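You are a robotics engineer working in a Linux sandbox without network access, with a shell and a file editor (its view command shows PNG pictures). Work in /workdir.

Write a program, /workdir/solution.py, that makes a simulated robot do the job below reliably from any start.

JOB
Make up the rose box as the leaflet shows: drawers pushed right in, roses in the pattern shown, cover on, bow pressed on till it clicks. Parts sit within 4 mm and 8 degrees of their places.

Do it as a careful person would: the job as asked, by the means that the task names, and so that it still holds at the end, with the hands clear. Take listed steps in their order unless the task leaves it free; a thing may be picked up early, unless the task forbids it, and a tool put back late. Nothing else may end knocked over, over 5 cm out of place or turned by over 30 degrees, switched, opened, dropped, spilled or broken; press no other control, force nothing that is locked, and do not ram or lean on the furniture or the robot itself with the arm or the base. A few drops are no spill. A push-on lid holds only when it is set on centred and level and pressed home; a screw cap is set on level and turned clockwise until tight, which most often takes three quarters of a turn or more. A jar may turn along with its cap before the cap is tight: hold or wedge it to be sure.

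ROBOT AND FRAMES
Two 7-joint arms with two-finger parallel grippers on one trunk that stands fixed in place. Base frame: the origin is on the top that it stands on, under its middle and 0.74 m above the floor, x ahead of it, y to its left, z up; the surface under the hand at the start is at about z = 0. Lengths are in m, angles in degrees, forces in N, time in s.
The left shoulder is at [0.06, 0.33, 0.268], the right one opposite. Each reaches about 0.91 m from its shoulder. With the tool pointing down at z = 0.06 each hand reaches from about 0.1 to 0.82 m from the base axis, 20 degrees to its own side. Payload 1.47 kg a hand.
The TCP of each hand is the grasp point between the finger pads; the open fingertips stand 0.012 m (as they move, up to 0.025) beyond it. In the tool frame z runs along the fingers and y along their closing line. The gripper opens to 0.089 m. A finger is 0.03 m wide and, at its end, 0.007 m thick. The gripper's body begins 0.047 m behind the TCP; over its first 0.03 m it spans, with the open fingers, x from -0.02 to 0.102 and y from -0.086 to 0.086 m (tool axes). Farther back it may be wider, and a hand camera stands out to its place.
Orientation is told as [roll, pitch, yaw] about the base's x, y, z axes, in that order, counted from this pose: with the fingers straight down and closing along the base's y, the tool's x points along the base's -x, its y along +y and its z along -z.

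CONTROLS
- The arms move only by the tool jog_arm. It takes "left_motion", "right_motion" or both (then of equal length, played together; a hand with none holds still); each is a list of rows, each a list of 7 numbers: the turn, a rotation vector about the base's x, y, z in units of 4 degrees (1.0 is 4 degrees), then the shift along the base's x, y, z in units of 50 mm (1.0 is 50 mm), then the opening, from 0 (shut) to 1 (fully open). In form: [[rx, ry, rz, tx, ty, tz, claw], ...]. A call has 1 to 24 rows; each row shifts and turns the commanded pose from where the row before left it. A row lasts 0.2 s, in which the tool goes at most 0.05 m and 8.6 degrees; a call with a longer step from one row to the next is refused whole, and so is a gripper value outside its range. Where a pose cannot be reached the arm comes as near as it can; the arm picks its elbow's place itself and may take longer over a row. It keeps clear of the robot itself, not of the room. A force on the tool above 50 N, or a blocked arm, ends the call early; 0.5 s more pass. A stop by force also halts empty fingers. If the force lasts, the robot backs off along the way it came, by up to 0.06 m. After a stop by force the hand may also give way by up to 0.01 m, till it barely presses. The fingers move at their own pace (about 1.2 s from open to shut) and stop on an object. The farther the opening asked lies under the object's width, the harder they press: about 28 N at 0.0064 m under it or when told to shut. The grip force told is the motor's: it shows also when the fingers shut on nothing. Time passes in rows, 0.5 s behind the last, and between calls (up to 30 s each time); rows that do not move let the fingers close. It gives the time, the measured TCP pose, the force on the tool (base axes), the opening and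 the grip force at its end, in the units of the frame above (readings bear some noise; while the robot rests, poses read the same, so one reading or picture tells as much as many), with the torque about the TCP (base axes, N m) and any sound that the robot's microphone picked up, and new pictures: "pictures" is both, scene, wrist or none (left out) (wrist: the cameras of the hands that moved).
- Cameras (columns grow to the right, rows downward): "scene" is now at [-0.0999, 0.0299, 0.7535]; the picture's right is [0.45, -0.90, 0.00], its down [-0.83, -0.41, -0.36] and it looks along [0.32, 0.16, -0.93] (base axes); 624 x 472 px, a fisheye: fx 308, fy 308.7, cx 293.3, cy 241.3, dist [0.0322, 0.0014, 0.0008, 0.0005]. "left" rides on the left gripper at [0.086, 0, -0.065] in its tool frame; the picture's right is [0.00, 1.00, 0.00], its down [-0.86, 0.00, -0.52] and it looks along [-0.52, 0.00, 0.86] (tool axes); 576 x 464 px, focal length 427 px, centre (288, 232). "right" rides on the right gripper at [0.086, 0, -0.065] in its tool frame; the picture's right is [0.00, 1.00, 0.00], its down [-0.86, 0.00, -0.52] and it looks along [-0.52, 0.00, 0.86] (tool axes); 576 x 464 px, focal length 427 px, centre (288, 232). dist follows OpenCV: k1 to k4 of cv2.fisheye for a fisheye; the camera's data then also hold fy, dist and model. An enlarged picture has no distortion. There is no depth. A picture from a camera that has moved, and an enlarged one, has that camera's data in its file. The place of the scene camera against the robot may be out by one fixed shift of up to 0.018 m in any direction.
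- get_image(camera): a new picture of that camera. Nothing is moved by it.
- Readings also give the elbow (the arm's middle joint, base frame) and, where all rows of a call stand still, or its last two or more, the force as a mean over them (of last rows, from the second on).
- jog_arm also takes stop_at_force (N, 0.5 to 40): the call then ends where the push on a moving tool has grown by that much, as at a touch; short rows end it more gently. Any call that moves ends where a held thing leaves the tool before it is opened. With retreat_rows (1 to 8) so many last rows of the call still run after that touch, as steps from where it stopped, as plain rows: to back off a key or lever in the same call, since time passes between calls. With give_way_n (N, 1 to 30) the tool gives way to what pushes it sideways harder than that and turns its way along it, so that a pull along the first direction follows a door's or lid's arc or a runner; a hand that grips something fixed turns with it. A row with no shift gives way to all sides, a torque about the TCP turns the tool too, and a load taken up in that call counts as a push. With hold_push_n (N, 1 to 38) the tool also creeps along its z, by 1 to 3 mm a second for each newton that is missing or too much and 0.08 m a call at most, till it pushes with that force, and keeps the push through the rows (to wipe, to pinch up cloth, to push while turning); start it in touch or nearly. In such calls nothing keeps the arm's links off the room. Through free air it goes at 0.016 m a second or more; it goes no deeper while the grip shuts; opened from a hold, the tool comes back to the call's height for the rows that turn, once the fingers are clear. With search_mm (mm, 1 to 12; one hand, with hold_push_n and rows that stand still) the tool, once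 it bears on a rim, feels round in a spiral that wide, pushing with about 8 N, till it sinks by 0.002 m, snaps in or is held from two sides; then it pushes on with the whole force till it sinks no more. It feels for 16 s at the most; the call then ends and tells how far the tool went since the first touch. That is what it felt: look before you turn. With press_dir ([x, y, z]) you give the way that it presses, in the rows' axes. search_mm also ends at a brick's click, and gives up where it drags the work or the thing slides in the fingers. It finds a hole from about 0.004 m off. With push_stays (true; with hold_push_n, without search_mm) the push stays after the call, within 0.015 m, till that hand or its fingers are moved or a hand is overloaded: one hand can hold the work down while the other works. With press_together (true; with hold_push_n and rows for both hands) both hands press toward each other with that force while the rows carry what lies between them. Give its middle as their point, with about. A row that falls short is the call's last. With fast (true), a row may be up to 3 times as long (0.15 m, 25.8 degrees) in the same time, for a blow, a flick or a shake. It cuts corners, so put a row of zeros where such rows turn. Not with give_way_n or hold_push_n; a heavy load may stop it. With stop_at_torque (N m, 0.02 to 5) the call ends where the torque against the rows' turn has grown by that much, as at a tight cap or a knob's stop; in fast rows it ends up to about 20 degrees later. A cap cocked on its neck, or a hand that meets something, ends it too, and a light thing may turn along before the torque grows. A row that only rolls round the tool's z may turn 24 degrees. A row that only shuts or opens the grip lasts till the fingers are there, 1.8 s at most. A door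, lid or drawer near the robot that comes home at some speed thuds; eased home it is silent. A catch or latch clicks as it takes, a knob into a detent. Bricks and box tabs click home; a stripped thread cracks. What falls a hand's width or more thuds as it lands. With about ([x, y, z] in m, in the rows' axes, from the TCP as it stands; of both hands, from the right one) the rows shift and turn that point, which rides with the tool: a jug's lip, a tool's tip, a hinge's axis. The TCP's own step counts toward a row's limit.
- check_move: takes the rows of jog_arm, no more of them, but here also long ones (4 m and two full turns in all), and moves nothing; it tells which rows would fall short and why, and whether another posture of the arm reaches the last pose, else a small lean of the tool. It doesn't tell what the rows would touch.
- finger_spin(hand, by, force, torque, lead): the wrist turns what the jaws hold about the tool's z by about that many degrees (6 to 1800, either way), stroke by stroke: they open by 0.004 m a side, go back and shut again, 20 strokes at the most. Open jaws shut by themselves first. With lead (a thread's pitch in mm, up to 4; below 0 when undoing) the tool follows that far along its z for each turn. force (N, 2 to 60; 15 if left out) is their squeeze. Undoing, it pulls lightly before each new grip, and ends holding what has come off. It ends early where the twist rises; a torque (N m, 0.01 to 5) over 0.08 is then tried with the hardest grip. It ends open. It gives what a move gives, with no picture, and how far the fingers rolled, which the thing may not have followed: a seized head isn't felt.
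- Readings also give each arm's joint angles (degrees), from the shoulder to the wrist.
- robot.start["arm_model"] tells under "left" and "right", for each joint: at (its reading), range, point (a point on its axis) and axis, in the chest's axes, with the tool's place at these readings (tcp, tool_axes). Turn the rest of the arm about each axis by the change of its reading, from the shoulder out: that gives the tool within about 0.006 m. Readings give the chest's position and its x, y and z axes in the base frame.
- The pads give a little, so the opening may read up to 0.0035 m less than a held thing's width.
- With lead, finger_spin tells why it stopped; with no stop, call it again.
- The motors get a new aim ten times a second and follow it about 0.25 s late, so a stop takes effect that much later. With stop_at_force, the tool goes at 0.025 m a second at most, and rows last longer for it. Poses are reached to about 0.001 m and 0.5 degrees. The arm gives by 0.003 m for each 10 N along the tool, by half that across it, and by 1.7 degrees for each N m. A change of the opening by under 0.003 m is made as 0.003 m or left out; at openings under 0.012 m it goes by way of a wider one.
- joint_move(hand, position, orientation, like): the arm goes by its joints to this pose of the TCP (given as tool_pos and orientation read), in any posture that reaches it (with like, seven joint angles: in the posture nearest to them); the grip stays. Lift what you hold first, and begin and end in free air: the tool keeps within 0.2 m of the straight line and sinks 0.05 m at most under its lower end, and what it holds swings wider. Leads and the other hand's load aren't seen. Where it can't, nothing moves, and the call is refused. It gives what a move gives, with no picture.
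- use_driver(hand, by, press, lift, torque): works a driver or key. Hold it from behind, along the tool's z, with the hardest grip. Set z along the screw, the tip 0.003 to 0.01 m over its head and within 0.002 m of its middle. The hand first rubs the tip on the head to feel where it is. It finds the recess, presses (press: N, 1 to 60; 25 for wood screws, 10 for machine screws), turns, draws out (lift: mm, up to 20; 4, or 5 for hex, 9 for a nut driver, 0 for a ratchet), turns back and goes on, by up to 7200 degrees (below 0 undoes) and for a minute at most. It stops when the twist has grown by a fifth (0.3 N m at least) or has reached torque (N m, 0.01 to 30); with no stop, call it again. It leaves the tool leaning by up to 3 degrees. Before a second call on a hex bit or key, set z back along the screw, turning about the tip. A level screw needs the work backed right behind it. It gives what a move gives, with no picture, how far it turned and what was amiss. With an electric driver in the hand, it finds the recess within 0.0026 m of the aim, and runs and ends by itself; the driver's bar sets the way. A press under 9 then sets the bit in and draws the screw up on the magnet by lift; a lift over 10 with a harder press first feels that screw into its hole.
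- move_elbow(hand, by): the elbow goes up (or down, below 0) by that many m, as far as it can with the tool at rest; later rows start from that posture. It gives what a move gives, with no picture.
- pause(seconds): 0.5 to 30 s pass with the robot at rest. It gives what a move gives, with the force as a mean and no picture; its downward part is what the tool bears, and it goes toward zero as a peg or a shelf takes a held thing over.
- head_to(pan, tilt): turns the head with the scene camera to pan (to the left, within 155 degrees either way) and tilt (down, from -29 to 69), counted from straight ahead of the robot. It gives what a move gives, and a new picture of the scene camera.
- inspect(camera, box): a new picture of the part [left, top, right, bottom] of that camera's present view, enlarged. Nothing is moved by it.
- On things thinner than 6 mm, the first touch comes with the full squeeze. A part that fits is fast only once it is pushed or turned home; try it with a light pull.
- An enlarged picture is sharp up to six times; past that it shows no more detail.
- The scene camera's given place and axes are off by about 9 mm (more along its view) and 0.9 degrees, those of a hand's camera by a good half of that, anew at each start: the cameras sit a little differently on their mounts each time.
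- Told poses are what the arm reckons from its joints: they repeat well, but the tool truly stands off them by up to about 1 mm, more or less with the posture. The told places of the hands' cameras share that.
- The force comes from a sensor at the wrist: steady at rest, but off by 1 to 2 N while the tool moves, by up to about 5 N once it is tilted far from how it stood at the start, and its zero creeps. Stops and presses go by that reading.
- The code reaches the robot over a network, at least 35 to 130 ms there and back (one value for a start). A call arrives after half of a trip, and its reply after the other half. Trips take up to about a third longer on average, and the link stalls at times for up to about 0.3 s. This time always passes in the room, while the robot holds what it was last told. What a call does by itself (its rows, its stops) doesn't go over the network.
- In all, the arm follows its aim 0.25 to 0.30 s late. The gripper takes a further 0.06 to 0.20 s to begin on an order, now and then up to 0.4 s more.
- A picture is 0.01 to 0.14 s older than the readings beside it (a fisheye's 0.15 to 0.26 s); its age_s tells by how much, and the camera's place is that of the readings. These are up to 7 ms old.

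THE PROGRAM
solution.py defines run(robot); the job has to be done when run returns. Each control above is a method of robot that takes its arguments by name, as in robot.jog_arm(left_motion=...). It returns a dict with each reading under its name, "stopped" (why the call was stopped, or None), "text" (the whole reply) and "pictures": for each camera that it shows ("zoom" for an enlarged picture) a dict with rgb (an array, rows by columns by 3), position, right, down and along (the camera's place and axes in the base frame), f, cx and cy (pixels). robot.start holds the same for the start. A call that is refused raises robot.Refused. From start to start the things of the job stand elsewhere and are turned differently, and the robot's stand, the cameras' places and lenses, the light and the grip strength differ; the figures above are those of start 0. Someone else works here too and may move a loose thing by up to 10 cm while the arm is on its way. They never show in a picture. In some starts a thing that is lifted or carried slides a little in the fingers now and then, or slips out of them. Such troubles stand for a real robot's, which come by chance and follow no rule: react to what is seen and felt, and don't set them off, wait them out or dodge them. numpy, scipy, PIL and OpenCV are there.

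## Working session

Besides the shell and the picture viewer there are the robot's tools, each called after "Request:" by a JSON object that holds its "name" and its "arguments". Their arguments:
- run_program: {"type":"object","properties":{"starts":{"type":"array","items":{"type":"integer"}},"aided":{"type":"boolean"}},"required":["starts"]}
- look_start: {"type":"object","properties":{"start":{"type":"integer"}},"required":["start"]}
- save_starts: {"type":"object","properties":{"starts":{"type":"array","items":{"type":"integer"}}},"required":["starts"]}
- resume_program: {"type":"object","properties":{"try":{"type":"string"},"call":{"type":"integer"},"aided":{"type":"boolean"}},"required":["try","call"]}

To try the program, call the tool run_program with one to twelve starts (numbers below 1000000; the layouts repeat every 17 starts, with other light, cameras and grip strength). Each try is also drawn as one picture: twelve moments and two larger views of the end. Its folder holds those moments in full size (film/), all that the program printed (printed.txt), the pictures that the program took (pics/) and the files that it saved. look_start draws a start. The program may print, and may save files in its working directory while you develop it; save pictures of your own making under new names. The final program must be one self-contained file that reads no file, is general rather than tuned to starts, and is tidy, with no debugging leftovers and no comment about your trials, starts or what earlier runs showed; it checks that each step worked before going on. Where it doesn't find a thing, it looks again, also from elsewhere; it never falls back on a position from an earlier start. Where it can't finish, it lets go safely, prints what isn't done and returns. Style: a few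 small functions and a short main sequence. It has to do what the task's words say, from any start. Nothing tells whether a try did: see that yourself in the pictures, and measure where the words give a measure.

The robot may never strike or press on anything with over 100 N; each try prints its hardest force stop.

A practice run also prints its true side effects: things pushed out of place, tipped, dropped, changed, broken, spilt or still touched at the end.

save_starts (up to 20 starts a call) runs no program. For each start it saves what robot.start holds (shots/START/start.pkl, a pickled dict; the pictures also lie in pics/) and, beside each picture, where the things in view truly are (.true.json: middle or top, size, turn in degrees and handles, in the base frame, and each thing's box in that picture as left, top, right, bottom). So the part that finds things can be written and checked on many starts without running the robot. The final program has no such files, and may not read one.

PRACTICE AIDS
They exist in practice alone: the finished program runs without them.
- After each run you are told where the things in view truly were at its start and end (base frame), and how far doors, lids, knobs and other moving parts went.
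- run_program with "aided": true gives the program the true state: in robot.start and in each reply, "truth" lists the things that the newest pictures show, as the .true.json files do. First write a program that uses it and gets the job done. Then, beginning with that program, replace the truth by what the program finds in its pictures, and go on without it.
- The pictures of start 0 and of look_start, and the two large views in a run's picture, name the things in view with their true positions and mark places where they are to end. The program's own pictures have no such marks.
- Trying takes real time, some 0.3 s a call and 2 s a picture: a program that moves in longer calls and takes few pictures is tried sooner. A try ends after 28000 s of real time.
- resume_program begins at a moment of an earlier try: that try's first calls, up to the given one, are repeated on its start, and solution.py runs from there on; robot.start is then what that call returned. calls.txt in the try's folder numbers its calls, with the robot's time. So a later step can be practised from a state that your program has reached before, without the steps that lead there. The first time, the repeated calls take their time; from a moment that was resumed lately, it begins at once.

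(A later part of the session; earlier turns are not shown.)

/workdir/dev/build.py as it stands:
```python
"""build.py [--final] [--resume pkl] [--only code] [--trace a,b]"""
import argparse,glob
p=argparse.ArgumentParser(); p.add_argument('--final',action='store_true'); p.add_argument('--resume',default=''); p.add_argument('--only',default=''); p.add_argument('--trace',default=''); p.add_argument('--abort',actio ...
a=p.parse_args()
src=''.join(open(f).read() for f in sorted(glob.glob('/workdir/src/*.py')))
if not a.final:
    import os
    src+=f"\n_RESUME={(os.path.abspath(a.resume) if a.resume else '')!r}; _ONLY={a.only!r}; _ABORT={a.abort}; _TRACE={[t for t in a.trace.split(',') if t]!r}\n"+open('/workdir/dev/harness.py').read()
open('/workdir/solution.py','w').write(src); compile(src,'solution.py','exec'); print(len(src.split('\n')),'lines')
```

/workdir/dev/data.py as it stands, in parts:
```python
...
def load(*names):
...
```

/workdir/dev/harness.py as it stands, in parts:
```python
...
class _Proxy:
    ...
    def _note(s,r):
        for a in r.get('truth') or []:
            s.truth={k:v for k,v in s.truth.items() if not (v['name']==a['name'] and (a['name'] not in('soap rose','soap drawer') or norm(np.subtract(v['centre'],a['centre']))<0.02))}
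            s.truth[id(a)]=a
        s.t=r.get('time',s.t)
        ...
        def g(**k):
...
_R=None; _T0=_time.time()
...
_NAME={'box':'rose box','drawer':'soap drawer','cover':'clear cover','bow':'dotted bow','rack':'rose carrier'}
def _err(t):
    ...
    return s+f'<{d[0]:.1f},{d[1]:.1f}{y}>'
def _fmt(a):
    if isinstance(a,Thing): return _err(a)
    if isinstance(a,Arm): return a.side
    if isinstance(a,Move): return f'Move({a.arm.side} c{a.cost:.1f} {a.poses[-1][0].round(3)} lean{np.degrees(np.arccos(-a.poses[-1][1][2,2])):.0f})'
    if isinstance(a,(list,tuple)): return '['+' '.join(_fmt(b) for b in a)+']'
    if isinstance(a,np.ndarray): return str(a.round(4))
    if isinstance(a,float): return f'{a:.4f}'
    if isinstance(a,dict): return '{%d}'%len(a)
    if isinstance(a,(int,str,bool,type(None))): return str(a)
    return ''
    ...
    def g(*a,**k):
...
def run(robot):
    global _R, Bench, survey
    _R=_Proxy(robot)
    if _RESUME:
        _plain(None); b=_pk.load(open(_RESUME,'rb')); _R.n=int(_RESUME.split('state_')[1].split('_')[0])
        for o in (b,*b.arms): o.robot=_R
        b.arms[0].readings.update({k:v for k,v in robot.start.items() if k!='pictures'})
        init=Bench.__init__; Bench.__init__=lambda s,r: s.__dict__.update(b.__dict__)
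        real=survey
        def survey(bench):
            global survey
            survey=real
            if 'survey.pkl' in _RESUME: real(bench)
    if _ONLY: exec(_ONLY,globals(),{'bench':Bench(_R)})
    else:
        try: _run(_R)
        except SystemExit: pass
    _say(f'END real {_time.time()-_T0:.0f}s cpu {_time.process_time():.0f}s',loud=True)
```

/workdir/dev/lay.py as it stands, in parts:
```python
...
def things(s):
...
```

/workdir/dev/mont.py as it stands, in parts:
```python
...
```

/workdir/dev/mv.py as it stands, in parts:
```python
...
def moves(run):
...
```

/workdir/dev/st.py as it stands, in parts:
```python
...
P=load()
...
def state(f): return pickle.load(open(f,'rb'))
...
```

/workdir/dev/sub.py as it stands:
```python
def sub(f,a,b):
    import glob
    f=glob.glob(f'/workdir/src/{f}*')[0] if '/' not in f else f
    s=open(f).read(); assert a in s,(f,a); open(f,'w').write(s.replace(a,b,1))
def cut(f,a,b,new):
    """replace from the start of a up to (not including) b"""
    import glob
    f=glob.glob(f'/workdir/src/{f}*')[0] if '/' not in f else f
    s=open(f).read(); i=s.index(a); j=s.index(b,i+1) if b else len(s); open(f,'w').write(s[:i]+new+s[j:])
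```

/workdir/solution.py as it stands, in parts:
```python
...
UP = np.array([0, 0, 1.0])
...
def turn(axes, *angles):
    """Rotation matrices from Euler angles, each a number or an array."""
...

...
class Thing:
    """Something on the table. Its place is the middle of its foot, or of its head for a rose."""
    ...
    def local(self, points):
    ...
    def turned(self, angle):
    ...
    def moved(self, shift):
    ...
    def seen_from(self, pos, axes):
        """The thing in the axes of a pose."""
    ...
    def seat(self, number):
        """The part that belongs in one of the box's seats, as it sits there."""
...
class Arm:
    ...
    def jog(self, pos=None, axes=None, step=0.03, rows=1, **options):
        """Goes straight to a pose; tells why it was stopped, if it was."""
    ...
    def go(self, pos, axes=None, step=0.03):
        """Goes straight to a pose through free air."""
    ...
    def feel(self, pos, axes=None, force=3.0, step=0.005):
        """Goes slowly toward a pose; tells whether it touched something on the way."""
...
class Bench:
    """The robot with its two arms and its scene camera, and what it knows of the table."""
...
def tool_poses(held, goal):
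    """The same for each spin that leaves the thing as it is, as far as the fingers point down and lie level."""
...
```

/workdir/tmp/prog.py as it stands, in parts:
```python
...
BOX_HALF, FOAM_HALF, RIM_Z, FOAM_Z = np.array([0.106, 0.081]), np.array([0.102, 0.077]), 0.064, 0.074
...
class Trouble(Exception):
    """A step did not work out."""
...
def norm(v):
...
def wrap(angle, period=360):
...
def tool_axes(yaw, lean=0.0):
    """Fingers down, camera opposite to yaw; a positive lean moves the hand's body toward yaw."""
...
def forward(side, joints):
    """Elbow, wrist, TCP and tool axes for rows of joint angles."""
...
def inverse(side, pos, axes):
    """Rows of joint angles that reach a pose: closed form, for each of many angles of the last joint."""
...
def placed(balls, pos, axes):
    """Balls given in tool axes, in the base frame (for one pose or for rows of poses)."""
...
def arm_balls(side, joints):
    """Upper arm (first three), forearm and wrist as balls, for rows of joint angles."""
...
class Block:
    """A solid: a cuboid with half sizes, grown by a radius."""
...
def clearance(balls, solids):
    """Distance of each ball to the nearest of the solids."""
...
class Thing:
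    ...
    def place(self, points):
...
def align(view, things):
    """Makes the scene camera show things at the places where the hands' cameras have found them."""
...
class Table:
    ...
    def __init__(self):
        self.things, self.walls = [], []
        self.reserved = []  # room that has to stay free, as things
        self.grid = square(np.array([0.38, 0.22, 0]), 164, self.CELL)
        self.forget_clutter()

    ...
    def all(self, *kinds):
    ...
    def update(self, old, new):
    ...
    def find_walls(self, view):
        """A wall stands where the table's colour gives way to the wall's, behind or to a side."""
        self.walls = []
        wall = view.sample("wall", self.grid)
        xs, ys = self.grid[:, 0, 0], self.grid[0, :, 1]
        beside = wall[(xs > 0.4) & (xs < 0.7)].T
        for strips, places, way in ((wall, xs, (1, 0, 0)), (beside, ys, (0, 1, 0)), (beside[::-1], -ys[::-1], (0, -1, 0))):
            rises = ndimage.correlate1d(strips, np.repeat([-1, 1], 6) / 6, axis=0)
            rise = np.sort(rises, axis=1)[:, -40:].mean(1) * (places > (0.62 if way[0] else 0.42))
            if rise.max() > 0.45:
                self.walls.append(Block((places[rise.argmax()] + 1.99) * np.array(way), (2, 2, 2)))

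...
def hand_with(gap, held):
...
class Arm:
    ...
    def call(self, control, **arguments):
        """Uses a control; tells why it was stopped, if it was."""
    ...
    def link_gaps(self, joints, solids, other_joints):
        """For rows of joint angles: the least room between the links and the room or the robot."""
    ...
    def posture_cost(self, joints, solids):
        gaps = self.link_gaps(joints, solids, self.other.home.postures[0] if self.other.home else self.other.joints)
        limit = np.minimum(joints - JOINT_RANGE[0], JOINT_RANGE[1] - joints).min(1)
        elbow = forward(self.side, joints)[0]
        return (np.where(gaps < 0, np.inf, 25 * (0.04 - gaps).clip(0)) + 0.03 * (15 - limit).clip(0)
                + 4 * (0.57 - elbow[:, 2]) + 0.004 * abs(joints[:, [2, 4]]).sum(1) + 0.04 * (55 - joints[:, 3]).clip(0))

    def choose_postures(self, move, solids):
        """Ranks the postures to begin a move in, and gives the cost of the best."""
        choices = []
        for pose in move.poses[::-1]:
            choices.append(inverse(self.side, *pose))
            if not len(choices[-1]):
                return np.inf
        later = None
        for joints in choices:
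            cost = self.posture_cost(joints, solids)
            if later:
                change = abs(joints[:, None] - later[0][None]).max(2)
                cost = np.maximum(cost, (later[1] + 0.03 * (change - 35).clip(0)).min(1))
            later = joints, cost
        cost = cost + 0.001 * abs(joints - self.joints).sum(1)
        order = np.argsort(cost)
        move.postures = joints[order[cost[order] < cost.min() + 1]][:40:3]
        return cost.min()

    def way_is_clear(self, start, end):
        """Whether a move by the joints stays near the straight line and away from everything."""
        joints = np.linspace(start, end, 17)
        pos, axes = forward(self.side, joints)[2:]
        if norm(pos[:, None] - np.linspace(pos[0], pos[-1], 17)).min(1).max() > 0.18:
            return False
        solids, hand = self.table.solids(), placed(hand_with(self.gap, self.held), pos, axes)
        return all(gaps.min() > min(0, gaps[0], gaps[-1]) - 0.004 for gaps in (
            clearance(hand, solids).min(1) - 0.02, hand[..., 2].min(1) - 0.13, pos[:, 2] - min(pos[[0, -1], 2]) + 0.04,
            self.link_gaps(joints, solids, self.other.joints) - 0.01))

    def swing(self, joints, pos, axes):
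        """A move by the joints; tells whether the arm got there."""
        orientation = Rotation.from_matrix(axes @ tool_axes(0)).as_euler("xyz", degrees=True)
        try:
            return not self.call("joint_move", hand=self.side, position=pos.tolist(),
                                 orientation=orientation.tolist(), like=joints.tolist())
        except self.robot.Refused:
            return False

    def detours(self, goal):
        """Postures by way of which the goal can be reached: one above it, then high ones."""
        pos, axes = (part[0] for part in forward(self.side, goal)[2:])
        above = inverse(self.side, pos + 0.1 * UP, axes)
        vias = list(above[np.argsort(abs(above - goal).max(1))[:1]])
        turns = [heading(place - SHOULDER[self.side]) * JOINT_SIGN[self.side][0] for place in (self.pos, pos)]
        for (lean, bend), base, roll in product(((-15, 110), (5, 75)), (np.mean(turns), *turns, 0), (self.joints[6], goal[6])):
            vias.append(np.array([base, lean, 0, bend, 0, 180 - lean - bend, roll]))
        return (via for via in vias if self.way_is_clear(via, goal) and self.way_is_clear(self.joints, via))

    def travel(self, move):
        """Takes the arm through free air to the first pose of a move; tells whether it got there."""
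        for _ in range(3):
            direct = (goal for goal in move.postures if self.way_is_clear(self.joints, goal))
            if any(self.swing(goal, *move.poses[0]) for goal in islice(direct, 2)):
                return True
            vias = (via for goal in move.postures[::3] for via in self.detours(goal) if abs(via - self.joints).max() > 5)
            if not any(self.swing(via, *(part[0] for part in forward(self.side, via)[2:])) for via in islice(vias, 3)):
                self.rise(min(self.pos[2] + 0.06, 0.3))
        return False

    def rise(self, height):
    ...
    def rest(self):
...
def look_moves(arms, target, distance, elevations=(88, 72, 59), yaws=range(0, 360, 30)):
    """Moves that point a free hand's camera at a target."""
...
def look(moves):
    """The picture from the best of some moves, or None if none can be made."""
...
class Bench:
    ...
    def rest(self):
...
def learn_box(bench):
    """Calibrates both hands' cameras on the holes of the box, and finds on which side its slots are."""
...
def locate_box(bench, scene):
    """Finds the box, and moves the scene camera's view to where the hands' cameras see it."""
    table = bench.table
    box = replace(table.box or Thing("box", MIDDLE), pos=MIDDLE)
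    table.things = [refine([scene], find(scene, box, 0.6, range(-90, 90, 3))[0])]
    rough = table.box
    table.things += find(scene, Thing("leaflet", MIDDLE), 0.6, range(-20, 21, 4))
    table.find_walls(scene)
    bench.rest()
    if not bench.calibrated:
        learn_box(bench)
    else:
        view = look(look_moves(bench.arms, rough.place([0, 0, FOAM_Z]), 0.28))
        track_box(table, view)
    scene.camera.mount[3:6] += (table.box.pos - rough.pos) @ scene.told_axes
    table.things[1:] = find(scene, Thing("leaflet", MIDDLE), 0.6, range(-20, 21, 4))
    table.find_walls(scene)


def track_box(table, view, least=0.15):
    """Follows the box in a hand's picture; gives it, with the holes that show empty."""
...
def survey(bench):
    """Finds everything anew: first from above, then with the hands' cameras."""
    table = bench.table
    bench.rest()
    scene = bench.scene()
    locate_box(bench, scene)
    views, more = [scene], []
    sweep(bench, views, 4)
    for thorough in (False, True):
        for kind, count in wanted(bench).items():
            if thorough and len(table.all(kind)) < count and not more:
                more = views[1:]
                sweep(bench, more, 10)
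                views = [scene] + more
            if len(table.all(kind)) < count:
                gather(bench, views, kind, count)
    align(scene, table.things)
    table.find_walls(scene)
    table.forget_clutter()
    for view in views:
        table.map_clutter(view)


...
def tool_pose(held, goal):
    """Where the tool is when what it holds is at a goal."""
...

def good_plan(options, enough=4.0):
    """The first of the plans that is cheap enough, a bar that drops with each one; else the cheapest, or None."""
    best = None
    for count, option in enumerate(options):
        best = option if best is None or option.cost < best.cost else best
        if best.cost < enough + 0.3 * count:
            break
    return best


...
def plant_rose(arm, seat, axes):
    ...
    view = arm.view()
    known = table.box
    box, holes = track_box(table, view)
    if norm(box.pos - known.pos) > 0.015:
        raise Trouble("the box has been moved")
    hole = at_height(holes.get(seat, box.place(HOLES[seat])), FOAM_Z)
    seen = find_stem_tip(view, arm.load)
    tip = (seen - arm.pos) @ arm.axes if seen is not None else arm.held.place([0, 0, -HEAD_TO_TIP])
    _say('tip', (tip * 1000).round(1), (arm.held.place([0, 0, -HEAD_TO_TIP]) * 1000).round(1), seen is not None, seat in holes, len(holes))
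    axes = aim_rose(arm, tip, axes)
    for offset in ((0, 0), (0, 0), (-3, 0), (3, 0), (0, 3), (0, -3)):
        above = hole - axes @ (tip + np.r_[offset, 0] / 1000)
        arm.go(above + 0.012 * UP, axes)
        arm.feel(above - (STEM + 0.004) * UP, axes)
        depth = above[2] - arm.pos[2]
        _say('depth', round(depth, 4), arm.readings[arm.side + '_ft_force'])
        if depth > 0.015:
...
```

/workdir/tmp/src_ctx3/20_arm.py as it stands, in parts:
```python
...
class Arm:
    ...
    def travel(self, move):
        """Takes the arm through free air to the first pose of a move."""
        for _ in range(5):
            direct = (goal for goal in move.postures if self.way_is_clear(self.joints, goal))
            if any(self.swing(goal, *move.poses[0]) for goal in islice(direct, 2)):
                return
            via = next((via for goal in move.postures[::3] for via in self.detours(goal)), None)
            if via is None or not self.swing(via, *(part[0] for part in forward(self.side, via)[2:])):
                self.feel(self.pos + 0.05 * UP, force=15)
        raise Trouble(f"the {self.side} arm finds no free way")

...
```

```bash
cd /workdir/dev && python3 mv.py 020 59 80; cat ../runs/020_start2/log.txt | cut -c1-150; python3 - <<'EOF'
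from mv import *
M=moves('020'); a,b=M[-2],M[-1]
q0=np.array(a['r']['left_joint angles']); q1=np.array(b['k']['like']); q=np.array(b['r']['left_joint angles'])
print(b['k'], (q-q0)/(q1-q0))
print(P.arm_balls('left',q).round(3)); print(P.forward('left',q)[2], b['r']['left_elbow'])
print(np.array([(P.arm_balls('left',j)[0][:,1]+P.arm_balls('left',j)[0][:,3]).max() for j in np.linspace(q0,q1,9)]).round(3))
EOF
```

```text
59 joi r [ 0.265 -0.684  0.41 ] [-53 -12  -6  99  -1  92 -89] elb [ 0.05 -0.33  0.57] like [-60 -11   0  99   0  92 -90] 
60 joi l [0.47 0.33 0.41] [   8  -11   -7   99   -1   92 -134] elb [0.06 0.34 0.57] like [   7  -11   -6   99   -1   92 -134] 
65 joi r [ 0.265 -0.684  0.41 ] [-53 -12  -6  99  -1  92 -89] elb [ 0.05 -0.33  0.57] like [-60 -11   0  99   0  92 -90] 
66 joi l [0.47 0.33 0.41] [   8  -11   -7   99   -1   92 -134] elb [0.06 0.34 0.57] like [   7  -11   -6   99   -1   92 -134] 
67 joi l [ 0.328 -0.07   0.256] [ 43  -4   2 122  33  59 -92] elb [0.08 0.31 0.56] like [ 44  -4   1 122  33  59 -92] 
69 joi l [0.471 0.329 0.41 ] [   8  -11   -6   99   -1   92 -134] elb [0.06 0.34 0.57] like [   7  -11   -6   99   -1   92 -134] 
70 joi r [ 0.163 -0.595  0.312] [ -80  -33   -4  134   17   88 -115] elb [ 0.04 -0.22  0.54] like [ -78  -33   -6  134   16   88 -114] 
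72 joi r [ 0.265 -0.685  0.41 ] [-58 -11  -1  99   0  92 -90] elb [ 0.06 -0.33  0.57] like [-60 -11   0  99   0  92 -90] 
73 joi l [0.221 0.383 0.301] [-18 -69  -4 152   1  93 -49] elb [-0.18  0.26  0.42] like [-19 -69  -3 152   1  93 -50] 
75 joi l [0.469 0.331 0.41 ] [   7  -12   -6   99   -1   92 -134] elb [0.05 0.34 0.57] like [   7  -11   -6   99   -1   92 -134] 
76 joi r [ 0.413 -0.595  0.312] [-50 -12   3 119  22  70 -84] elb [ 0.06 -0.32  0.57] like [-47 -12   0 119  22  70 -84] 
78 joi r [ 0.265 -0.685  0.41 ] [-55 -12  -4  99  -1  92 -89] elb [ 0.05 -0.33  0.57] like [-60 -11   0  99   0  92 -90] 
79 joi l [0.453 0.435 0.397] [ -10  -12   -4  102   -1   90 -134] elb [0.05 0.33 0.57] like [ -58  -15    0  110    0   85 -134] STOP
[79 117s]    text: the left forearm leant on something, up to 69 N
[79 117s]    text: stopped (left hand): the arm was blocked (forearm on something outside); the commanded pose is now the measured one
[79 117s] END real 32s cpu 2s
{'hand': 'left', 'position': [0.273386312585466, 0.6669426630075459, 0.3651585141816167], 'orientation': [0.0, 0.0, 103.55385601480145], 'like': [-57.653856014801434, -15.0, 0.0, 110.0, 0.0, 85.0, -134.1]} [0.263346   0.22857143 0.33333333 0.26605505 0.         0.23943662
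        inf]
[[[0.06  0.33  0.268 0.075]
  [0.054 0.331 0.417 0.07 ]
  [0.048 0.332 0.565 0.085]
  [0.164 0.361 0.593 0.06 ]
  [0.28  0.39  0.621 0.055]
  [0.38  0.416 0.645 0.07 ]]]
[[0.45289327 0.43489979 0.39757298]] [0.0479, 0.3319, 0.5651]
[0.421 0.444 0.484 0.523 0.559 0.593 0.624 0.65  0.673]<stdin>:4: RuntimeWarning: divide by zero encountered in divide
```

```bash
cd /workdir/dev && python3 - <<'EOF'
from sub import *
cut('20','    def way_is_clear(','    def swing(','''    def margins(self, joints):
        """For rows of joint angles: by how much the hand and the links keep more than their distance from things."""
        solids = self.table.solids()
        hand = placed(hand_with(self.gap, self.held), *forward(self.side, joints)[2:])
        return np.array([clearance(hand, solids).min(1) - 0.02, hand[..., 2].min(1) - 0.13,
                         self.link_gaps(joints, solids, self.other.joints) - 0.01])

    def way_is_clear(self, start, end):
        """Whether a move by the joints stays near the straight line, and no nearer to things than at its ends."""
        joints = np.linspace(start, end, 17)
        pos = forward(self.side, joints)[2]
        off_line = norm(pos[:, None] - np.linspace(pos[0], pos[-1], 17)).min(1).max()
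        if off_line > 0.18 or pos[:, 2].min() < pos[[0, -1], 2].min() - 0.04:
            return False
        margins = self.margins(joints)
        return (margins.min(1) > margins[:, [0, -1]].min(1).clip(None, 0) - 0.004).all()

''')
sub('20','''        return (via for via in vias if self.way_is_clear(via, goal) and self.way_is_clear(self.joints, via))''',
'''        return (via for via in vias if abs(via - self.joints).max() > 5 and self.margins(via).min() > 0
                and self.way_is_clear(via, goal) and self.way_is_clear(self.joints, via))''')
sub('20',' for via in self.detours(goal) if abs(via - self.joints).max() > 5)',' for via in self.detours(goal))')
sub('20','''        """A move by the joints; tells whether the arm got there."""
        orientation = Rotation.from_matrix(axes @ tool_axes(0)).as_euler("xyz", degrees=True)
        try:
            return not self.call("joint_move", hand=self.side, position=pos.tolist(),
                                 orientation=orientation.tolist(), like=joints.tolist())
        except self.robot.Refused:
            return False
''','''        """A move by the joints; tells whether the robot made it."""
        orientation = Rotation.from_matrix(axes @ tool_axes(0)).as_euler("xyz", degrees=True)
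        try:
            if self.call("joint_move", hand=self.side, position=pos.tolist(),
                         orientation=orientation.tolist(), like=joints.tolist()):
                raise Trouble(f"the {self.side} arm was held up")
        except self.robot.Refused:
            return False
        return True
''')
EOF
cd .. && python3 dev/build.py --resume runs/019_start2/state_379_fetch.pkl --abort
```

```text
1834 lines
```

Request:
{"name": "resume_program", "arguments": {"try": "019_start2", "call": 379}}

```text
start 2: the program ran to its end; ended at 558 s after 10 calls; force stops 24, the hardest at 243 N; side effects: rb rose10 is still touched; picture: runs/021_start2/film.png
truly, at the start (base frame, m): rose box middle [0.311, -0.097, 0.037], turned -89.0 degrees; soap drawer middle [0.493, -0.175, 0.015], turned -180.0 degrees; soap drawer middle [0.528, -0.34, 0.015], turned -178.0 degrees; soap rose middle [0.467, 0.242, 0.031], turned -55.0 degrees; soap rose middle [0.351, 0.111, 0.038], turned -99.0 degrees; soap rose middle [0.342, 0.054, 0.038], turned -99.0 degrees; soap rose middle [0.302, 0.177, 0.038], turned -99.0 degrees; soap rose middle [0.293, 0.12, 0.038], turned -99.0 degrees; soap rose middle [0.285, 0.062, 0.038], turned -99.0 degrees; soap rose middle [0.379, 0.269, 0.031], turned 111.0 degrees; soap rose middle [0.236, 0.128, 0.038], turned -99.0 degrees; soap rose middle [0.227, 0.071, 0.038], turned -99.0 degrees; soap rose middle [0.187, 0.194, 0.038], turned -99.0 degrees; soap rose middle [0.179, 0.137, 0.038], turned -99.0 degrees; soap rose middle [0.17, 0.08, 0.038], turned -99.0 degrees; clear cover middle [0.329, -0.316, 0.037], turned 2.0 degrees
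truly, at the end (base frame, m): rose box middle [0.315, -0.097, 0.037], turned -89.0 degrees; soap drawer middle [0.275, -0.048, 0.019], turned -88.0 degrees; soap drawer middle [0.279, -0.148, 0.019], turned -89.0 degrees; soap rose middle [0.364, -0.021, 0.078], turned -57.0 degrees; soap rose middle [0.365, -0.072, 0.078], turned -68.0 degrees; soap rose middle [0.366, -0.121, 0.078], turned -65.0 degrees; soap rose middle [0.316, -0.122, 0.078], turned -68.0 degrees; soap rose middle [0.313, -0.022, 0.078], turned -87.0 degrees; soap rose middle [0.314, -0.073, 0.078], turned -102.0 degrees; soap rose middle [0.366, -0.172, 0.078], turned 113.0 degrees; soap rose middle [0.316, -0.172, 0.078], turned -139.0 degrees; soap rose middle [0.264, -0.024, 0.078], turned -140.0 degrees; soap rose middle [0.187, 0.194, 0.038], turned -99.0 degrees; soap rose middle [0.178, 0.138, 0.092], turned -99.0 degrees; soap rose middle [0.266, -0.174, 0.078], turned -140.0 degrees; clear cover middle [0.329, -0.316, 0.037], turned 2.0 degrees
[389]    text: the left forearm leant on something, up to 13 N
[389] END real 365s cpu 2s
```

```bash
cd /workdir/dev && python3 mv.py 021 379 392; python3 - <<'EOF'
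from mv import *
for m in moves('021')[-3:]:
    q=np.array(m['r']['left_joint angles']); print(P.arm_balls('left',q)[0,2].round(3), m['r']['left_elbow'])
EOF
```

```text
380 jog l [0.179 0.139 0.2  ] [ 16 -63  34 160  31  80 -93] elb [-0.18  0.37  0.44] [-1.1  0.5 -1. ] 0.0416 
381 joi l [0.169 0.123 0.159] [ 18 -61  42 164  37  73 -90] elb [-0.18  0.37  0.45] like [ 16 -62  43 164  39  75 -92] 
382 jog l [0.169 0.123 0.159] [ 18 -61  42 164  37  73 -91] elb [-0.18  0.37  0.45] [-1.1  0.6 -0.7] 0.0888 
384 jog l [0.179 0.14  0.114] [ 18 -57  45 170  41  64 -94] elb [-0.16  0.37  0.46] [-1.1  0.5 -0.8] 0.0888 
386 jog l [0.179 0.14  0.113] [ 18 -57  45 170  42  64 -94] elb [-0.16  0.37  0.46] [-1.2  0.5 -0.7] 0.0471 
387 jog l [0.18  0.14  0.073] [ 28 -42  40 175  37  46 -87] elb [-0.1   0.38  0.51] [-1.3  0.6 -0.8] 0.0471 
388 jog l [0.18  0.14  0.074] [ 28 -42  40 174  37  46 -87] elb [-0.1   0.38  0.51] [-1.5  1.4  1.5] 0.0313 
389 jog l [0.179 0.14  0.127] [ 28 -53  34 170  30  62 -86] elb [-0.14  0.4   0.48] [-1.1  0.7 -1.1] 0.0308 
[-0.102  0.378  0.513  0.085] [-0.102, 0.378, 0.5132]
[-0.102  0.378  0.513  0.085] [-0.102, 0.378, 0.5132]
[-0.137  0.402  0.479  0.085] [-0.1371, 0.402, 0.479]
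```

```bash
cd /workdir/dev && grep -E "before|entered|pushed|hover drawer|plan drawer" ../runs/019_start2/printed.txt | tail -10 | cut -c1-130; python3 - <<'EOF'
from sub import *
cut('20','    def choose_postures(','    def margins(','''    def choose_postures(self, move, solids):
        """Ranks the postures to begin a move in, and gives the cost of the best.

        In a jog the robot picks the posture itself, taken here as the nearest one, there and back.
        """
        stops = []
        for pose in move.poses[::-1]:
            choices = inverse(self.side, *pose)
            if not len(choices):
                return np.inf
            stops.insert(0, (choices, self.posture_cost(choices, solids)))
        first, cost = joints, _ = stops[0]
        for choices, costs in stops[1:] + stops[-2::-1]:
            steps = norm(joints[:, None] - choices[None])
            cost = np.maximum(cost, costs[steps.argmin(1)] + 0.03 * (steps.min(1) - 60).clip(0))
            joints = choices[steps.argmin(1)]
        cost = cost + 0.001 * abs(first - self.joints).sum(1)
        order = np.argsort(cost)
        move.postures = first[order[cost[order] < cost.min() + 1]][:40:3]
        return cost.min()

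''')
sub('20',"0.03 * (15 - limit).clip(0)","0.12 * (15 - limit).clip(0)")
sub('17',"(places[rise.argmax()] + 1.99)","(places[rise.argmax()] + 1.97)")
sub('17','''        self.things, self.walls = [], []
''','''        self.things = []
        self.walls = [Block(np.array(way), (2, 2, 2)) for way in ((2.68, 0, 0), (0, 2.45, 0))]  # until they are seen
''')
sub('40',"enough=4.0","enough=2.2")
sub('30','''    table.find_walls(scene)
    bench.rest()
    if not bench.calibrated:
        learn_box(bench)
    else:
        view = look(look_moves(bench.arms, rough.place([0, 0, FOAM_Z]), 0.28))
        track_box(table, view)
''','''    if not bench.calibrated:
        table.find_walls(scene)
        bench.rest()
        learn_box(bench)
    else:
        track_box(table, look(look_moves(bench.arms, rough.place([0, 0, FOAM_Z]), 0.28)))
''')
sub('30','''range(-20, 21, 4))
    table.find_walls(scene)


def track''','''range(-20, 21, 4))


def track''')
sub('30','''    table = bench.table
    bench.rest()
    scene = bench.scene()
''','''    table, first = bench.table, not bench.calibrated
    bench.rest()
    scene = bench.scene()
''')
sub('30','''    align(scene, table.things)
    table.find_walls(scene)
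''','''    align(scene, table.things)
    if first:
        table.find_walls(scene)
''')
sub('50',"seen is not None, seat in holes, len(holes))","seen is not None, seat in holes, len(holes), _held(arm))")
H='/workdir/dev/harness.py'
sub(H,"def _fmt(a):","""def _held(arm):
    t=arm.load; c=[a for a in _R.last if _NAME.get(t.kind,'soap rose')==a['name']]
    if not c: return ''
    a=min(c,key=lambda a:norm(a['centre']-t.pos)); return f"true {(1000*(a['centre']-arm.pos)@arm.axes).round(1)} t{a.get('tilt')} dyaw {wrap(a['yaw']-t.yaw,180):.1f}"
def _fmt(a):""")
sub(H,"        for a in r.get('truth') or []:\n","        s.last=r.get('truth') or getattr(s,'__dict__').get('last',[])\n        for a in r.get('truth') or []:\n")
sub(H,"        b.arms[0].readings.update(","        for w in b.table.walls[:0]: pass\n        b.arms[0].readings.update(")
EOF
cd .. && python3 - <<'EOF'
import sys; sys.path.insert(0,'dev')
from st import *
b=state('/workdir/runs/019_start2/state_379_fetch.pkl')
for w in b.table.walls: w.centre=w.centre*(1-0.02/np.linalg.norm(w.centre))
pickle.dump(b,open('/workdir/tmp/state_379_fetch.pkl','wb'))
EOF
python3 dev/build.py --resume tmp/state_379_fetch.pkl --abort
```

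```text
[142 202s] plan drawer(0.471,-0.161,0.000 y178 s0.63)<-0.2,1.5 0.6> right 12 1.5 180
[149 225s] hover drawer(0.471,-0.163,0.000 y178 s0.55)<0.1,-0.3 1.2> [0.0013 0.0003 0.    ] 0.49
[159 242s] before [-0.3, -0.6, -1.0] [0.        0.        0.0012004]
[161 245s] entered [-0.5, -0.7, -0.6]
[171 264s] pushed to -0.02691050378721728
[171 264s] plan drawer(0.527,-0.346,0.000 y-178 s0.59)<-1.1,0.9 -0.2> right 13 3.2 180
[177 270s] hover drawer(0.528,-0.346,0.000 y-178 s0.67)<0.1,0.5 0.4> [0.0008 0.0003 0.    ] 0.52
[187 288s] before [-0.1, -0.5, -0.9] [0.         0.         0.00099936]
[189 291s] entered [-0.2, -1.0, -0.2]
[199 310s] pushed to -0.02796027677090024
1842 lines
```

Request:
{"name": "resume_program", "arguments": {"try": "019_start2", "call": 379, "aided": true}}

```text
start 2: the program ran to its end; ended at 714 s after 169 calls; force stops 0; side effects: rb cover is still touched; picture: runs/022_start2/film.png
truly, at the start (base frame, m): rose box middle [0.311, -0.097, 0.037], turned -89.0 degrees; soap drawer middle [0.493, -0.175, 0.015], turned -180.0 degrees; soap drawer middle [0.528, -0.34, 0.015], turned -178.0 degrees; soap rose middle [0.467, 0.242, 0.031], turned -55.0 degrees; soap rose middle [0.351, 0.111, 0.038], turned -99.0 degrees; soap rose middle [0.342, 0.054, 0.038], turned -99.0 degrees; soap rose middle [0.302, 0.177, 0.038], turned -99.0 degrees; soap rose middle [0.293, 0.12, 0.038], turned -99.0 degrees; soap rose middle [0.285, 0.062, 0.038], turned -99.0 degrees; soap rose middle [0.379, 0.269, 0.031], turned 111.0 degrees; soap rose middle [0.236, 0.128, 0.038], turned -99.0 degrees; soap rose middle [0.227, 0.071, 0.038], turned -99.0 degrees; soap rose middle [0.187, 0.194, 0.038], turned -99.0 degrees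; soap rose middle [0.179, 0.137, 0.038], turned -99.0 degrees; soap rose middle [0.17, 0.08, 0.038], turned -99.0 degrees; clear cover middle [0.329, -0.316, 0.037], turned 2.0 degrees
truly, at the end (base frame, m): rose box middle [0.315, -0.097, 0.037], turned -89.0 degrees; soap drawer middle [0.274, -0.048, 0.019], turned -88.0 degrees; soap drawer middle [0.278, -0.148, 0.019], turned -89.0 degrees; soap rose middle [0.363, -0.021, 0.078], turned -57.0 degrees; soap rose middle [0.365, -0.072, 0.078], turned -68.0 degrees; soap rose middle [0.365, -0.121, 0.078], turned -65.0 degrees; soap rose middle [0.316, -0.122, 0.078], turned -68.0 degrees; soap rose middle [0.313, -0.022, 0.078], turned -87.0 degrees; soap rose middle [0.314, -0.073, 0.078], turned -102.0 degrees; soap rose middle [0.366, -0.172, 0.078], turned 113.0 degrees; soap rose middle [0.316, -0.172, 0.078], turned -139.0 degrees; soap rose middle [0.264, -0.023, 0.078], turned -140.0 degrees; soap rose middle [0.264, -0.073, 0.078], turned -78.0 degrees; soap rose middle [0.265, -0.123, 0.078], turned -86.0 degrees; soap rose middle [0.266, -0.173, 0.078], turned -140.0 degrees; clear cover middle [0.264, -0.687, 0.359], turned 71.0 degrees
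[431] TROUBLE the box is not where it was | track_box:1071 < check_box:1429 < put_cover:1515 < fit:1665
Looking again: the box is not where it was.
[546] TROUBLE the box is not where it was | track_box:1071 < check_box:1429 < put_cover:1515 < fit:1665
Looking again: the box is not where it was.
[548] END real 163s cpu 9s
```

```bash
cd /workdir && head -22 runs/022_start2/log.txt | cut -c1-170; ls runs/022_start2/pics/*.png | head -14 | xargs -n1 basename | tr '\n' ' '; ls runs/022_start2/*.pkl | xargs -n1 basename | tr '\n' ' '; python3 dev/mont.py 3 420 $(ls runs/022_start2/pics/*t.png | sed -n 7,12p)
```

```text
[380 547s] == restore_room real 3 cpu 0
[380 547s] == fetch [9 10] real 3 cpu 0
[380 547s] plan white(0.178,0.138,0.053 y0 s0.78)<-1.4,0.7 t0> right 10 1.3 180
[386 557s] hover white(0.177,0.138,0.053 y0 s0.80)<-2.1,0.9 t0> [-0.0005 -0.0001  0.    ] 0.68
[393 567s] tip [ 1.4  0.6 66. ] [-0.2  0.  67. ] True True 2 true [ 2.2  0.9 35.3] t3 dyaw 80.7
[395 570s] depth 0.0264 [-0.4, -0.3, -0.3]
[399 574s] planted white(0.263,-0.121,0.093 y0 s0.67)<-0.5,0.6 t3> [-0.0006  0.0008  0.    ]
[399 574s] == fetch [9] real 31 cpu 1
[399 574s] plan red(0.186,0.196,0.053 y0 s0.92)<-0.9,1.5 t0> right 9 1.0 180
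[404 581s] hover red(0.186,0.195,0.053 y0 s0.91)<-1.1,1.3 t0> [-0.0006 -0.0011  0.    ] 0.83
[411 591s] tip [ 0.6  0.  65.7] [-0.4  0.1 66.7] True True 1 true [ 0.6  1.  34.8] t2 dyaw 82.7
[413 595s] depth 0.0264 [0.5, -0.7, -0.1]
[417 598s] planted red(0.263,-0.072,0.093 y0 s0.92)<-0.3,0.2 t2> [0.0006 0.0003 0.    ]
[417 598s] == fetch [14] real 58 cpu 2
[417 598s] plan cover(0.328,-0.315,0.000 y2 s0.43)<-0.5,0.5 -0.2> right 14 1.0 180
[424 607s] hover cover(0.329,-0.315,0.000 y3 s0.42)<0.3,0.7 0.6> [-0.0003  0.0012  0.    ] 0.85
[431 617s] TROUBLE the box is not where it was | track_box:1071 < check_box:1429 < put_cover:1515 < fit:1665
[453 650s] REFUSED joint_move left [ 0.12 -0.22  0.31] [ 90.   1. -11. 107.  17.  56. -48.] it found no way there; nothing moved
[454 650s] REFUSED joint_move left [ 0.12 -0.22  0.31] [ 22.   2.  58. 107.  14.  56. -46.] it found no way there; nothing moved
[455 650s] REFUSED joint_move left [ 0.12 -0.22  0.41] [ 86.   2.  -8.  90.  15.  72. -44.] it found no way there; nothing moved
[457 653s] REFUSED joint_move left [ 0.12 -0.22  0.31] [ 90.   1. -11. 107.  17.  56. -48.] it found no way there; nothing moved
[458 653s] REFUSED joint_move left [ 0.12 -0.22  0.31] [ 22.   2.  58. 107.  14.  56. -46.] it found no way there; nothing moved
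435_right.png 437_right.png 444_right.png 451_right.png 454_right.png 456_right.png 463_right.png 469_right.png 472_right.png 475_right.png 477_right.png 484_right.png 487_scene.png 488_zoom.png moves.pkl state_380_fetch.pkl state_380_restore_room.pkl state_399_fetch.pkl state_417_fetch.pkl state_431_survey.pkl state_543_restore_room.pkl state_543_surveyed.pkl 
```

View /workdir/tmp/a.png

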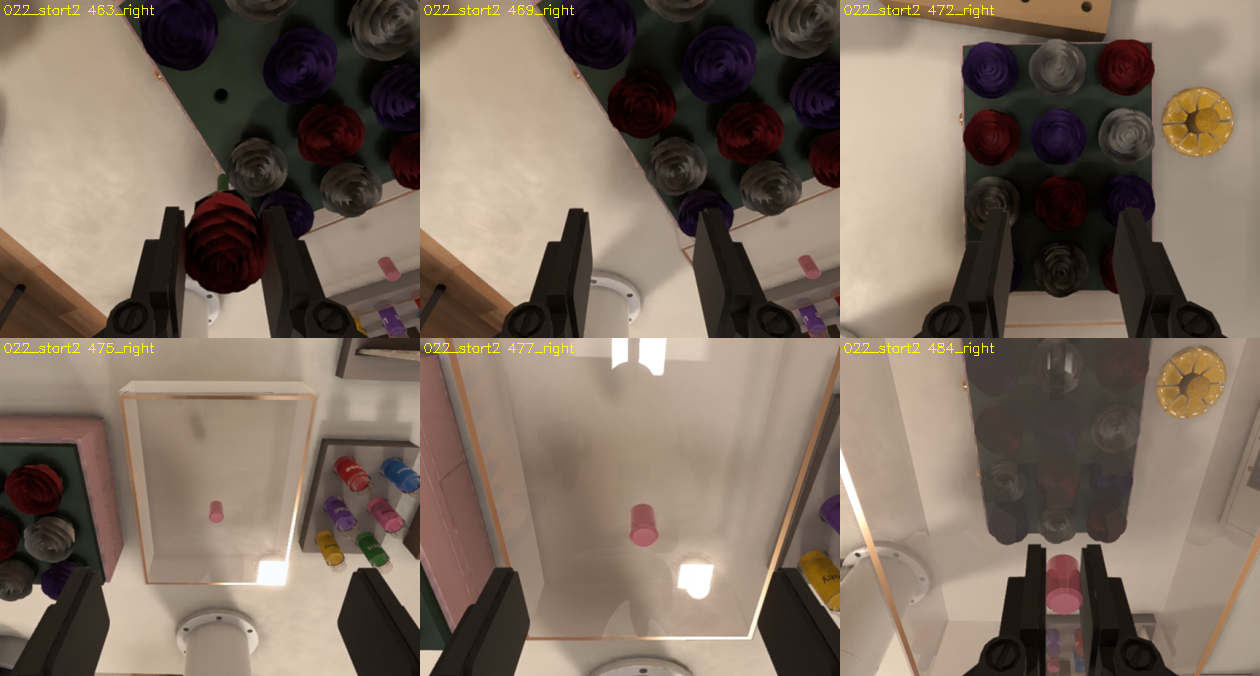

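```bash
cd /workdir && cat > dev/x1.py <<'EOF'
arm=bench.arms[0]; arm.view()
def tru(name):
    a=[a for a in _R.last if a['name']==name][0]; return a
def tt(name,kind,dz):
    a=tru(name); return Thing(kind,np.array(a['centre'])-dz*UP,turn('Z',a['yaw']))
box=tt('rose box','box',0.037); cov=tt('clear cover','cover',0.037)
print(tru('clear cover'), _err(bench.table.box), _err(arm.load), _held(arm))
cov=cov.turned(180*round(wrap(arm.load.yaw-cov.yaw)/180))
held=cov.seen_from(arm.pos,arm.axes); print(held.pos.round(4),arm.held.pos.round(4))
def F(): return np.array(arm.readings['right_ft_force']),np.array(arm.readings['right_ft_torque'])
for dx,dy,da in ((0,0,0),(1,0,0),(2,0,0),(-2,0,0),(3.5,0,0),(0,1,0),(0,2,0),(0,-2,0),(0,3.5,0),(2.5,2.5,0),(0,0,1),(0,0,2),(0,0,-2)):
    box=tt('rose box','box',0.037)
    goal=box.seat(14).moved(box.axes@[dx/1000,dy/1000,0]).turned(da)
    pos,axes=max(tool_poses(held,goal),key=lambda p:p[1][:,0]@arm.axes[:,0])
    arm.go(pos+(0.06 if arm.pos[2]>pos[2]+0.05 else 0.018)*UP,axes); arm.go(pos+0.018*UP,axes); arm.jog(rows=3); f0,t0=F()
    arm.feel(pos-0.004*UP,axes); z1=arm.pos[2]-pos[2]; f1,t1=F(); arm.jog(rows=3); f,t=F(); f=(f-f0)@box.axes; t=(t-t0)@box.axes
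    c=tru('clear cover'); b=tru('rose box')
    print((dx,dy,da),f'z {z1*1000:.1f} {(arm.pos[2]-pos[2])*1000:.1f} F',f.round(1),(f1-f0)[2].round(1),'T',t.round(2),'at',(np.array([-t[1],t[0]])/max(f[2],0.1)*1000).round(0),'cov',(1000*box.local(np.array(c['centre'])-0.101*UP)).round(1),c['tilt'],round(wrap(c['yaw']-b['yaw'],180),1),'box',(1000*box.local(np.array(b['centre'])))[:2].round(1))
    arm.go(pos+0.02*UP,axes,step=0.01)
EOF
cp runs/022_start2/state_431_survey.pkl tmp/state_431_x.pkl; python3 dev/build.py --resume tmp/state_431_x.pkl --abort --only "exec(open('/workdir/dev/x1.py').read(),{**globals(),'bench':bench})"; python3 - <<'EOF'
s=open('/workdir/solution.py').read()
s=s.replace("open('/workdir/dev/x1.py').read()","_X")
s=s.replace("_RESUME=","_X="+repr(open('/workdir/dev/x1.py').read())+"\n_RESUME=",1)
open('/workdir/solution.py','w').write(s)
EOF
cd dev && python3 - <<'EOF'
from sub import *
sub('/workdir/dev/build.py',"    import os\n","    import os\n    if a.only.endswith('.py'): a.only=open(a.only).read()\n")
sub('/workdir/dev/harness.py',"exec(_ONLY,globals(),{'bench':Bench(_R)})","exec(_ONLY,{**globals(),'bench':Bench(_R)})")
EOF
cd .. && python3 dev/build.py --resume tmp/state_431_x.pkl --abort --only dev/x1.py
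```

```text
1842 lines
1842 lines
```

Request:
{"name": "resume_program", "arguments": {"try": "022_start2", "call": 431, "aided": true}}

```text
start 2: the program ran to its end; ended at 700 s after 79 calls; force stops 0; side effects: rb cover is still touched; picture: runs/023_start2/film.png
truly, at the start (base frame, m): rose box middle [0.311, -0.097, 0.037], turned -89.0 degrees; soap drawer middle [0.493, -0.175, 0.015], turned -180.0 degrees; soap drawer middle [0.528, -0.34, 0.015], turned -178.0 degrees; soap rose middle [0.467, 0.242, 0.031], turned -55.0 degrees; soap rose middle [0.351, 0.111, 0.038], turned -99.0 degrees; soap rose middle [0.342, 0.054, 0.038], turned -99.0 degrees; soap rose middle [0.302, 0.177, 0.038], turned -99.0 degrees; soap rose middle [0.293, 0.12, 0.038], turned -99.0 degrees; soap rose middle [0.285, 0.062, 0.038], turned -99.0 degrees; soap rose middle [0.379, 0.269, 0.031], turned 111.0 degrees; soap rose middle [0.236, 0.128, 0.038], turned -99.0 degrees; soap rose middle [0.227, 0.071, 0.038], turned -99.0 degrees; soap rose middle [0.187, 0.194, 0.038], turned -99.0 degrees; soap rose middle [0.179, 0.137, 0.038], turned -99.0 degrees; soap rose middle [0.17, 0.08, 0.038], turned -99.0 degrees; clear cover middle [0.329, -0.316, 0.037], turned 2.0 degrees
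truly, at the end (base frame, m): rose box middle [0.314, -0.098, 0.037], turned -89.0 degrees; soap drawer middle [0.273, -0.049, 0.019], turned -88.0 degrees; soap drawer middle [0.277, -0.149, 0.019], turned -89.0 degrees; soap rose middle [0.362, -0.022, 0.078], turned -57.0 degrees; soap rose middle [0.363, -0.073, 0.078], turned -68.0 degrees; soap rose middle [0.364, -0.122, 0.078], turned -65.0 degrees; soap rose middle [0.314, -0.123, 0.078], turned -68.0 degrees; soap rose middle [0.312, -0.023, 0.078], turned -87.0 degrees; soap rose middle [0.313, -0.074, 0.078], turned -102.0 degrees; soap rose middle [0.364, -0.173, 0.078], turned 113.0 degrees; soap rose middle [0.314, -0.173, 0.078], turned -139.0 degrees; soap rose middle [0.262, -0.025, 0.078], turned -140.0 degrees; soap rose middle [0.263, -0.074, 0.078], turned -78.0 degrees; soap rose middle [0.263, -0.124, 0.078], turned -86.0 degrees; soap rose middle [0.264, -0.174, 0.078], turned -140.0 degrees; clear cover middle [0.312, -0.098, 0.124], turned 88.0 degrees
{'name': 'clear cover', 'centre': [0.312, -0.08, 0.246], 'size': [0.212, 0.162, 0.074], 'yaw': 89.0, 'tilt': 1, 'foot_top_z': [0.207, 0.284]} box(0.313,-0.097,0.000 y-89 s0.59)<-2.0,0.3 -0.1> cover(0.312,-0.080,0.208 y91 s0.42)<-0.5,0.0 1.9> true [-0.6  0.3 44.9] t1 dyaw -1.9
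[-0.0006  0.      0.0819] [-0.0006 -0.0004  0.0826]
(0, 0, 0) z 2.5 2.7 F [ 0.3  0.1 -0.2] 0.0 T [-0.02  0.03  0.  ] at [-303. -195.] cov [0. 0. 2.] 0 0.0 box [0. 0.]
(1, 0, 0) z 2.2 2.3 F [-0.5  0.4  0.4] 0.7 T [-0.07 -0.06  0.  ] at [ 147. -178.] cov [ 1. -0.  2.] 0 0.0 box [0. 0.]
(2, 0, 0) z 3.5 4.3 F [-0.9 -0.1 -0.2] -0.4 T [0.03 0.06 0.  ] at [-595.  310.] cov [ 2. -0.  4.] 0 0.0 box [ 1. -0.]
(-2, 0, 0) z 2.2 2.4 F [ 0.4  0.3 -0.1] -0.1 T [-0.04  0.01 -0.02] at [-107. -398.] cov [-2.  0.  3.] 0 0.0 box [-1.  0.]
(3.5, 0, 0) z 5.5 6.0 F [0.  0.  1.2] 1.0 T [-0.03  0.07  0.  ] at [-59. -24.] cov [ 3.  -1.1  7. ] 2 0.0 box [0. 0.]
(0, 1, 0) z 8.9 9.1 F [ 0.3  0.4 -0.4] -0.4 T [-0.07  0.05 -0.01] at [-512. -691.] cov [ 0.  1. 10.] 1 0.0 box [0. 0.]
(0, 2, 0) z 1.3 1.4 F [ 0.2 -0.2  0.3] 0.6 T [-0.05  0.02  0.01] at [ -70. -165.] cov [1. 1. 2.] 0 0.0 box [0. 0.]
(0, -2, 0) z 0.9 1.1 F [-0.3  2.7 -0.2] 0.1 T [ 0.07 -0.09 -0.03] at [912. 684.] cov [ 1. -2.  2.] 0 0.0 box [-0. -1.]
(0, 3.5, 0) z 8.9 9.2 F [ 0.4 -0.  -0.4] -0.4 T [0.   0.08 0.  ] at [-800.   14.] cov [ 0.1  3.  10. ] 0 0.0 box [0. 0.]
(2.5, 2.5, 0) z 8.5 8.5 F [ 0.4 -0.1  0.7] 1.0 T [-0.02  0.02  0.  ] at [-29. -28.] cov [ 2.1  3.  10. ] 0 0.0 box [0. 0.]
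(0, 0, 1) z 8.1 8.4 F [ 0.1 -0.2  0.3] 0.2 T [ 0.06  0.01 -0.02] at [-30. 201.] cov [-0. -1. 10.] 0 0.0 box [-0. -1.]
(0, 0, 2) z 8.2 8.5 F [-0.1  0.1  0.5] 0.4 T [-0.02 -0.01  0.  ] at [ 19. -40.] cov [ 0.  1. 11.] 0 1.0 box [0. 0.]
(0, 0, -2) z 7.3 7.5 F [-0.4 -0.1 -0.2] -0.1 T [ 0.03 -0.05  0.  ] at [505. 291.] cov [-0. -1. 10.] 0 -3.0 box [0. 1.]
[510] END real 181s cpu 1s
```

```bash
cd /workdir && cat > dev/x2.py <<'EOF'
arm=bench.arms[0]; arm.view()
def tru(name): return [a for a in _R.last if a['name']==name][0]
def tt(name,kind,dz):
    a=tru(name); return Thing(kind,np.array(a['centre'])-dz*UP,turn('Z',a['yaw']))
def rep(box):
    c=tru('clear cover'); b=tru('rose box'); B=tt('rose box','box',0.037)
    return f"c{(1000*B.local(np.array(c['centre'])-0.101*UP)).round(0)} t{c['tilt']} y{round(wrap(c['yaw']-b['yaw'],180))}"
for dx,dy,da in ((0,0,0),(3,0,0),(-3,0,0),(0,3,0),(0,-3,0),(2.5,2.5,0),(-2.5,-2.5,0),(0,0,2),(0,0,-2),(1.5,-1.5,1.5),(-1.5,1.5,-1.5),(1.5,1.5,-1.5)):
    box=tt('rose box','box',0.037); cov=tt('clear cover','cover',0.037); cov=cov.turned(180*round(wrap(arm.load.yaw-cov.yaw)/180))
    held=cov.seen_from(arm.pos,arm.axes); t0=tru('clear cover')['tilt']
    goal=box.seat(14).moved(box.axes@[dx/1000,dy/1000,0.002]).turned(da)
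    goal=max((goal,goal.turned(180)),key=lambda g:g.axes[:,0]@cov.axes[:,0])
    corner=np.array([*FOAM_HALF,0]); out=goal.axes@[1,1,0]
    def pose(shift,z,tilt):
        axes=goal.axes@turn('XY',-3.2*tilt,2.5*tilt)
        return tool_pose(held,replace(goal,pos=goal.place(corner)+shift*out+z*UP-axes@corner,axes=axes))
    arm.go(*pose(0,0.06 if arm.pos[2]>0.2 else 0.02,0)); arm.go(*pose(0.003,0.014,1))
    a=arm.feel(*pose(0.003,0.002,1)); r1=rep(box)
    b=arm.feel(*pose(-0.004,0.002,1),force=8,step=0.003); r2=rep(box); f=np.array(arm.readings['right_ft_force'])@box.axes
    arm.go(*pose(-0.003,0.002,1))
    arm.feel(*pose(-0.003,0.003,0),force=5); pos,axes=pose(-0.003,0,0)
    arm.feel(pos-0.004*UP,axes,force=5)
    bb=tru('rose box')
    print((dx,dy,da),t0,int(a),int(b),f.round(0),r2,'|',rep(box),f'z{(arm.pos[2]-pos[2])*1000:.0f} box',(1000*box.local(np.array(bb['centre'])))[:2].round(0),bb['yaw']-box.yaw.round())
    arm.go(arm.pos+0.02*UP,step=0.01)
EOF
python3 dev/build.py --resume tmp/state_431_x.pkl --abort --only dev/x2.py
```

```text
1842 lines
```

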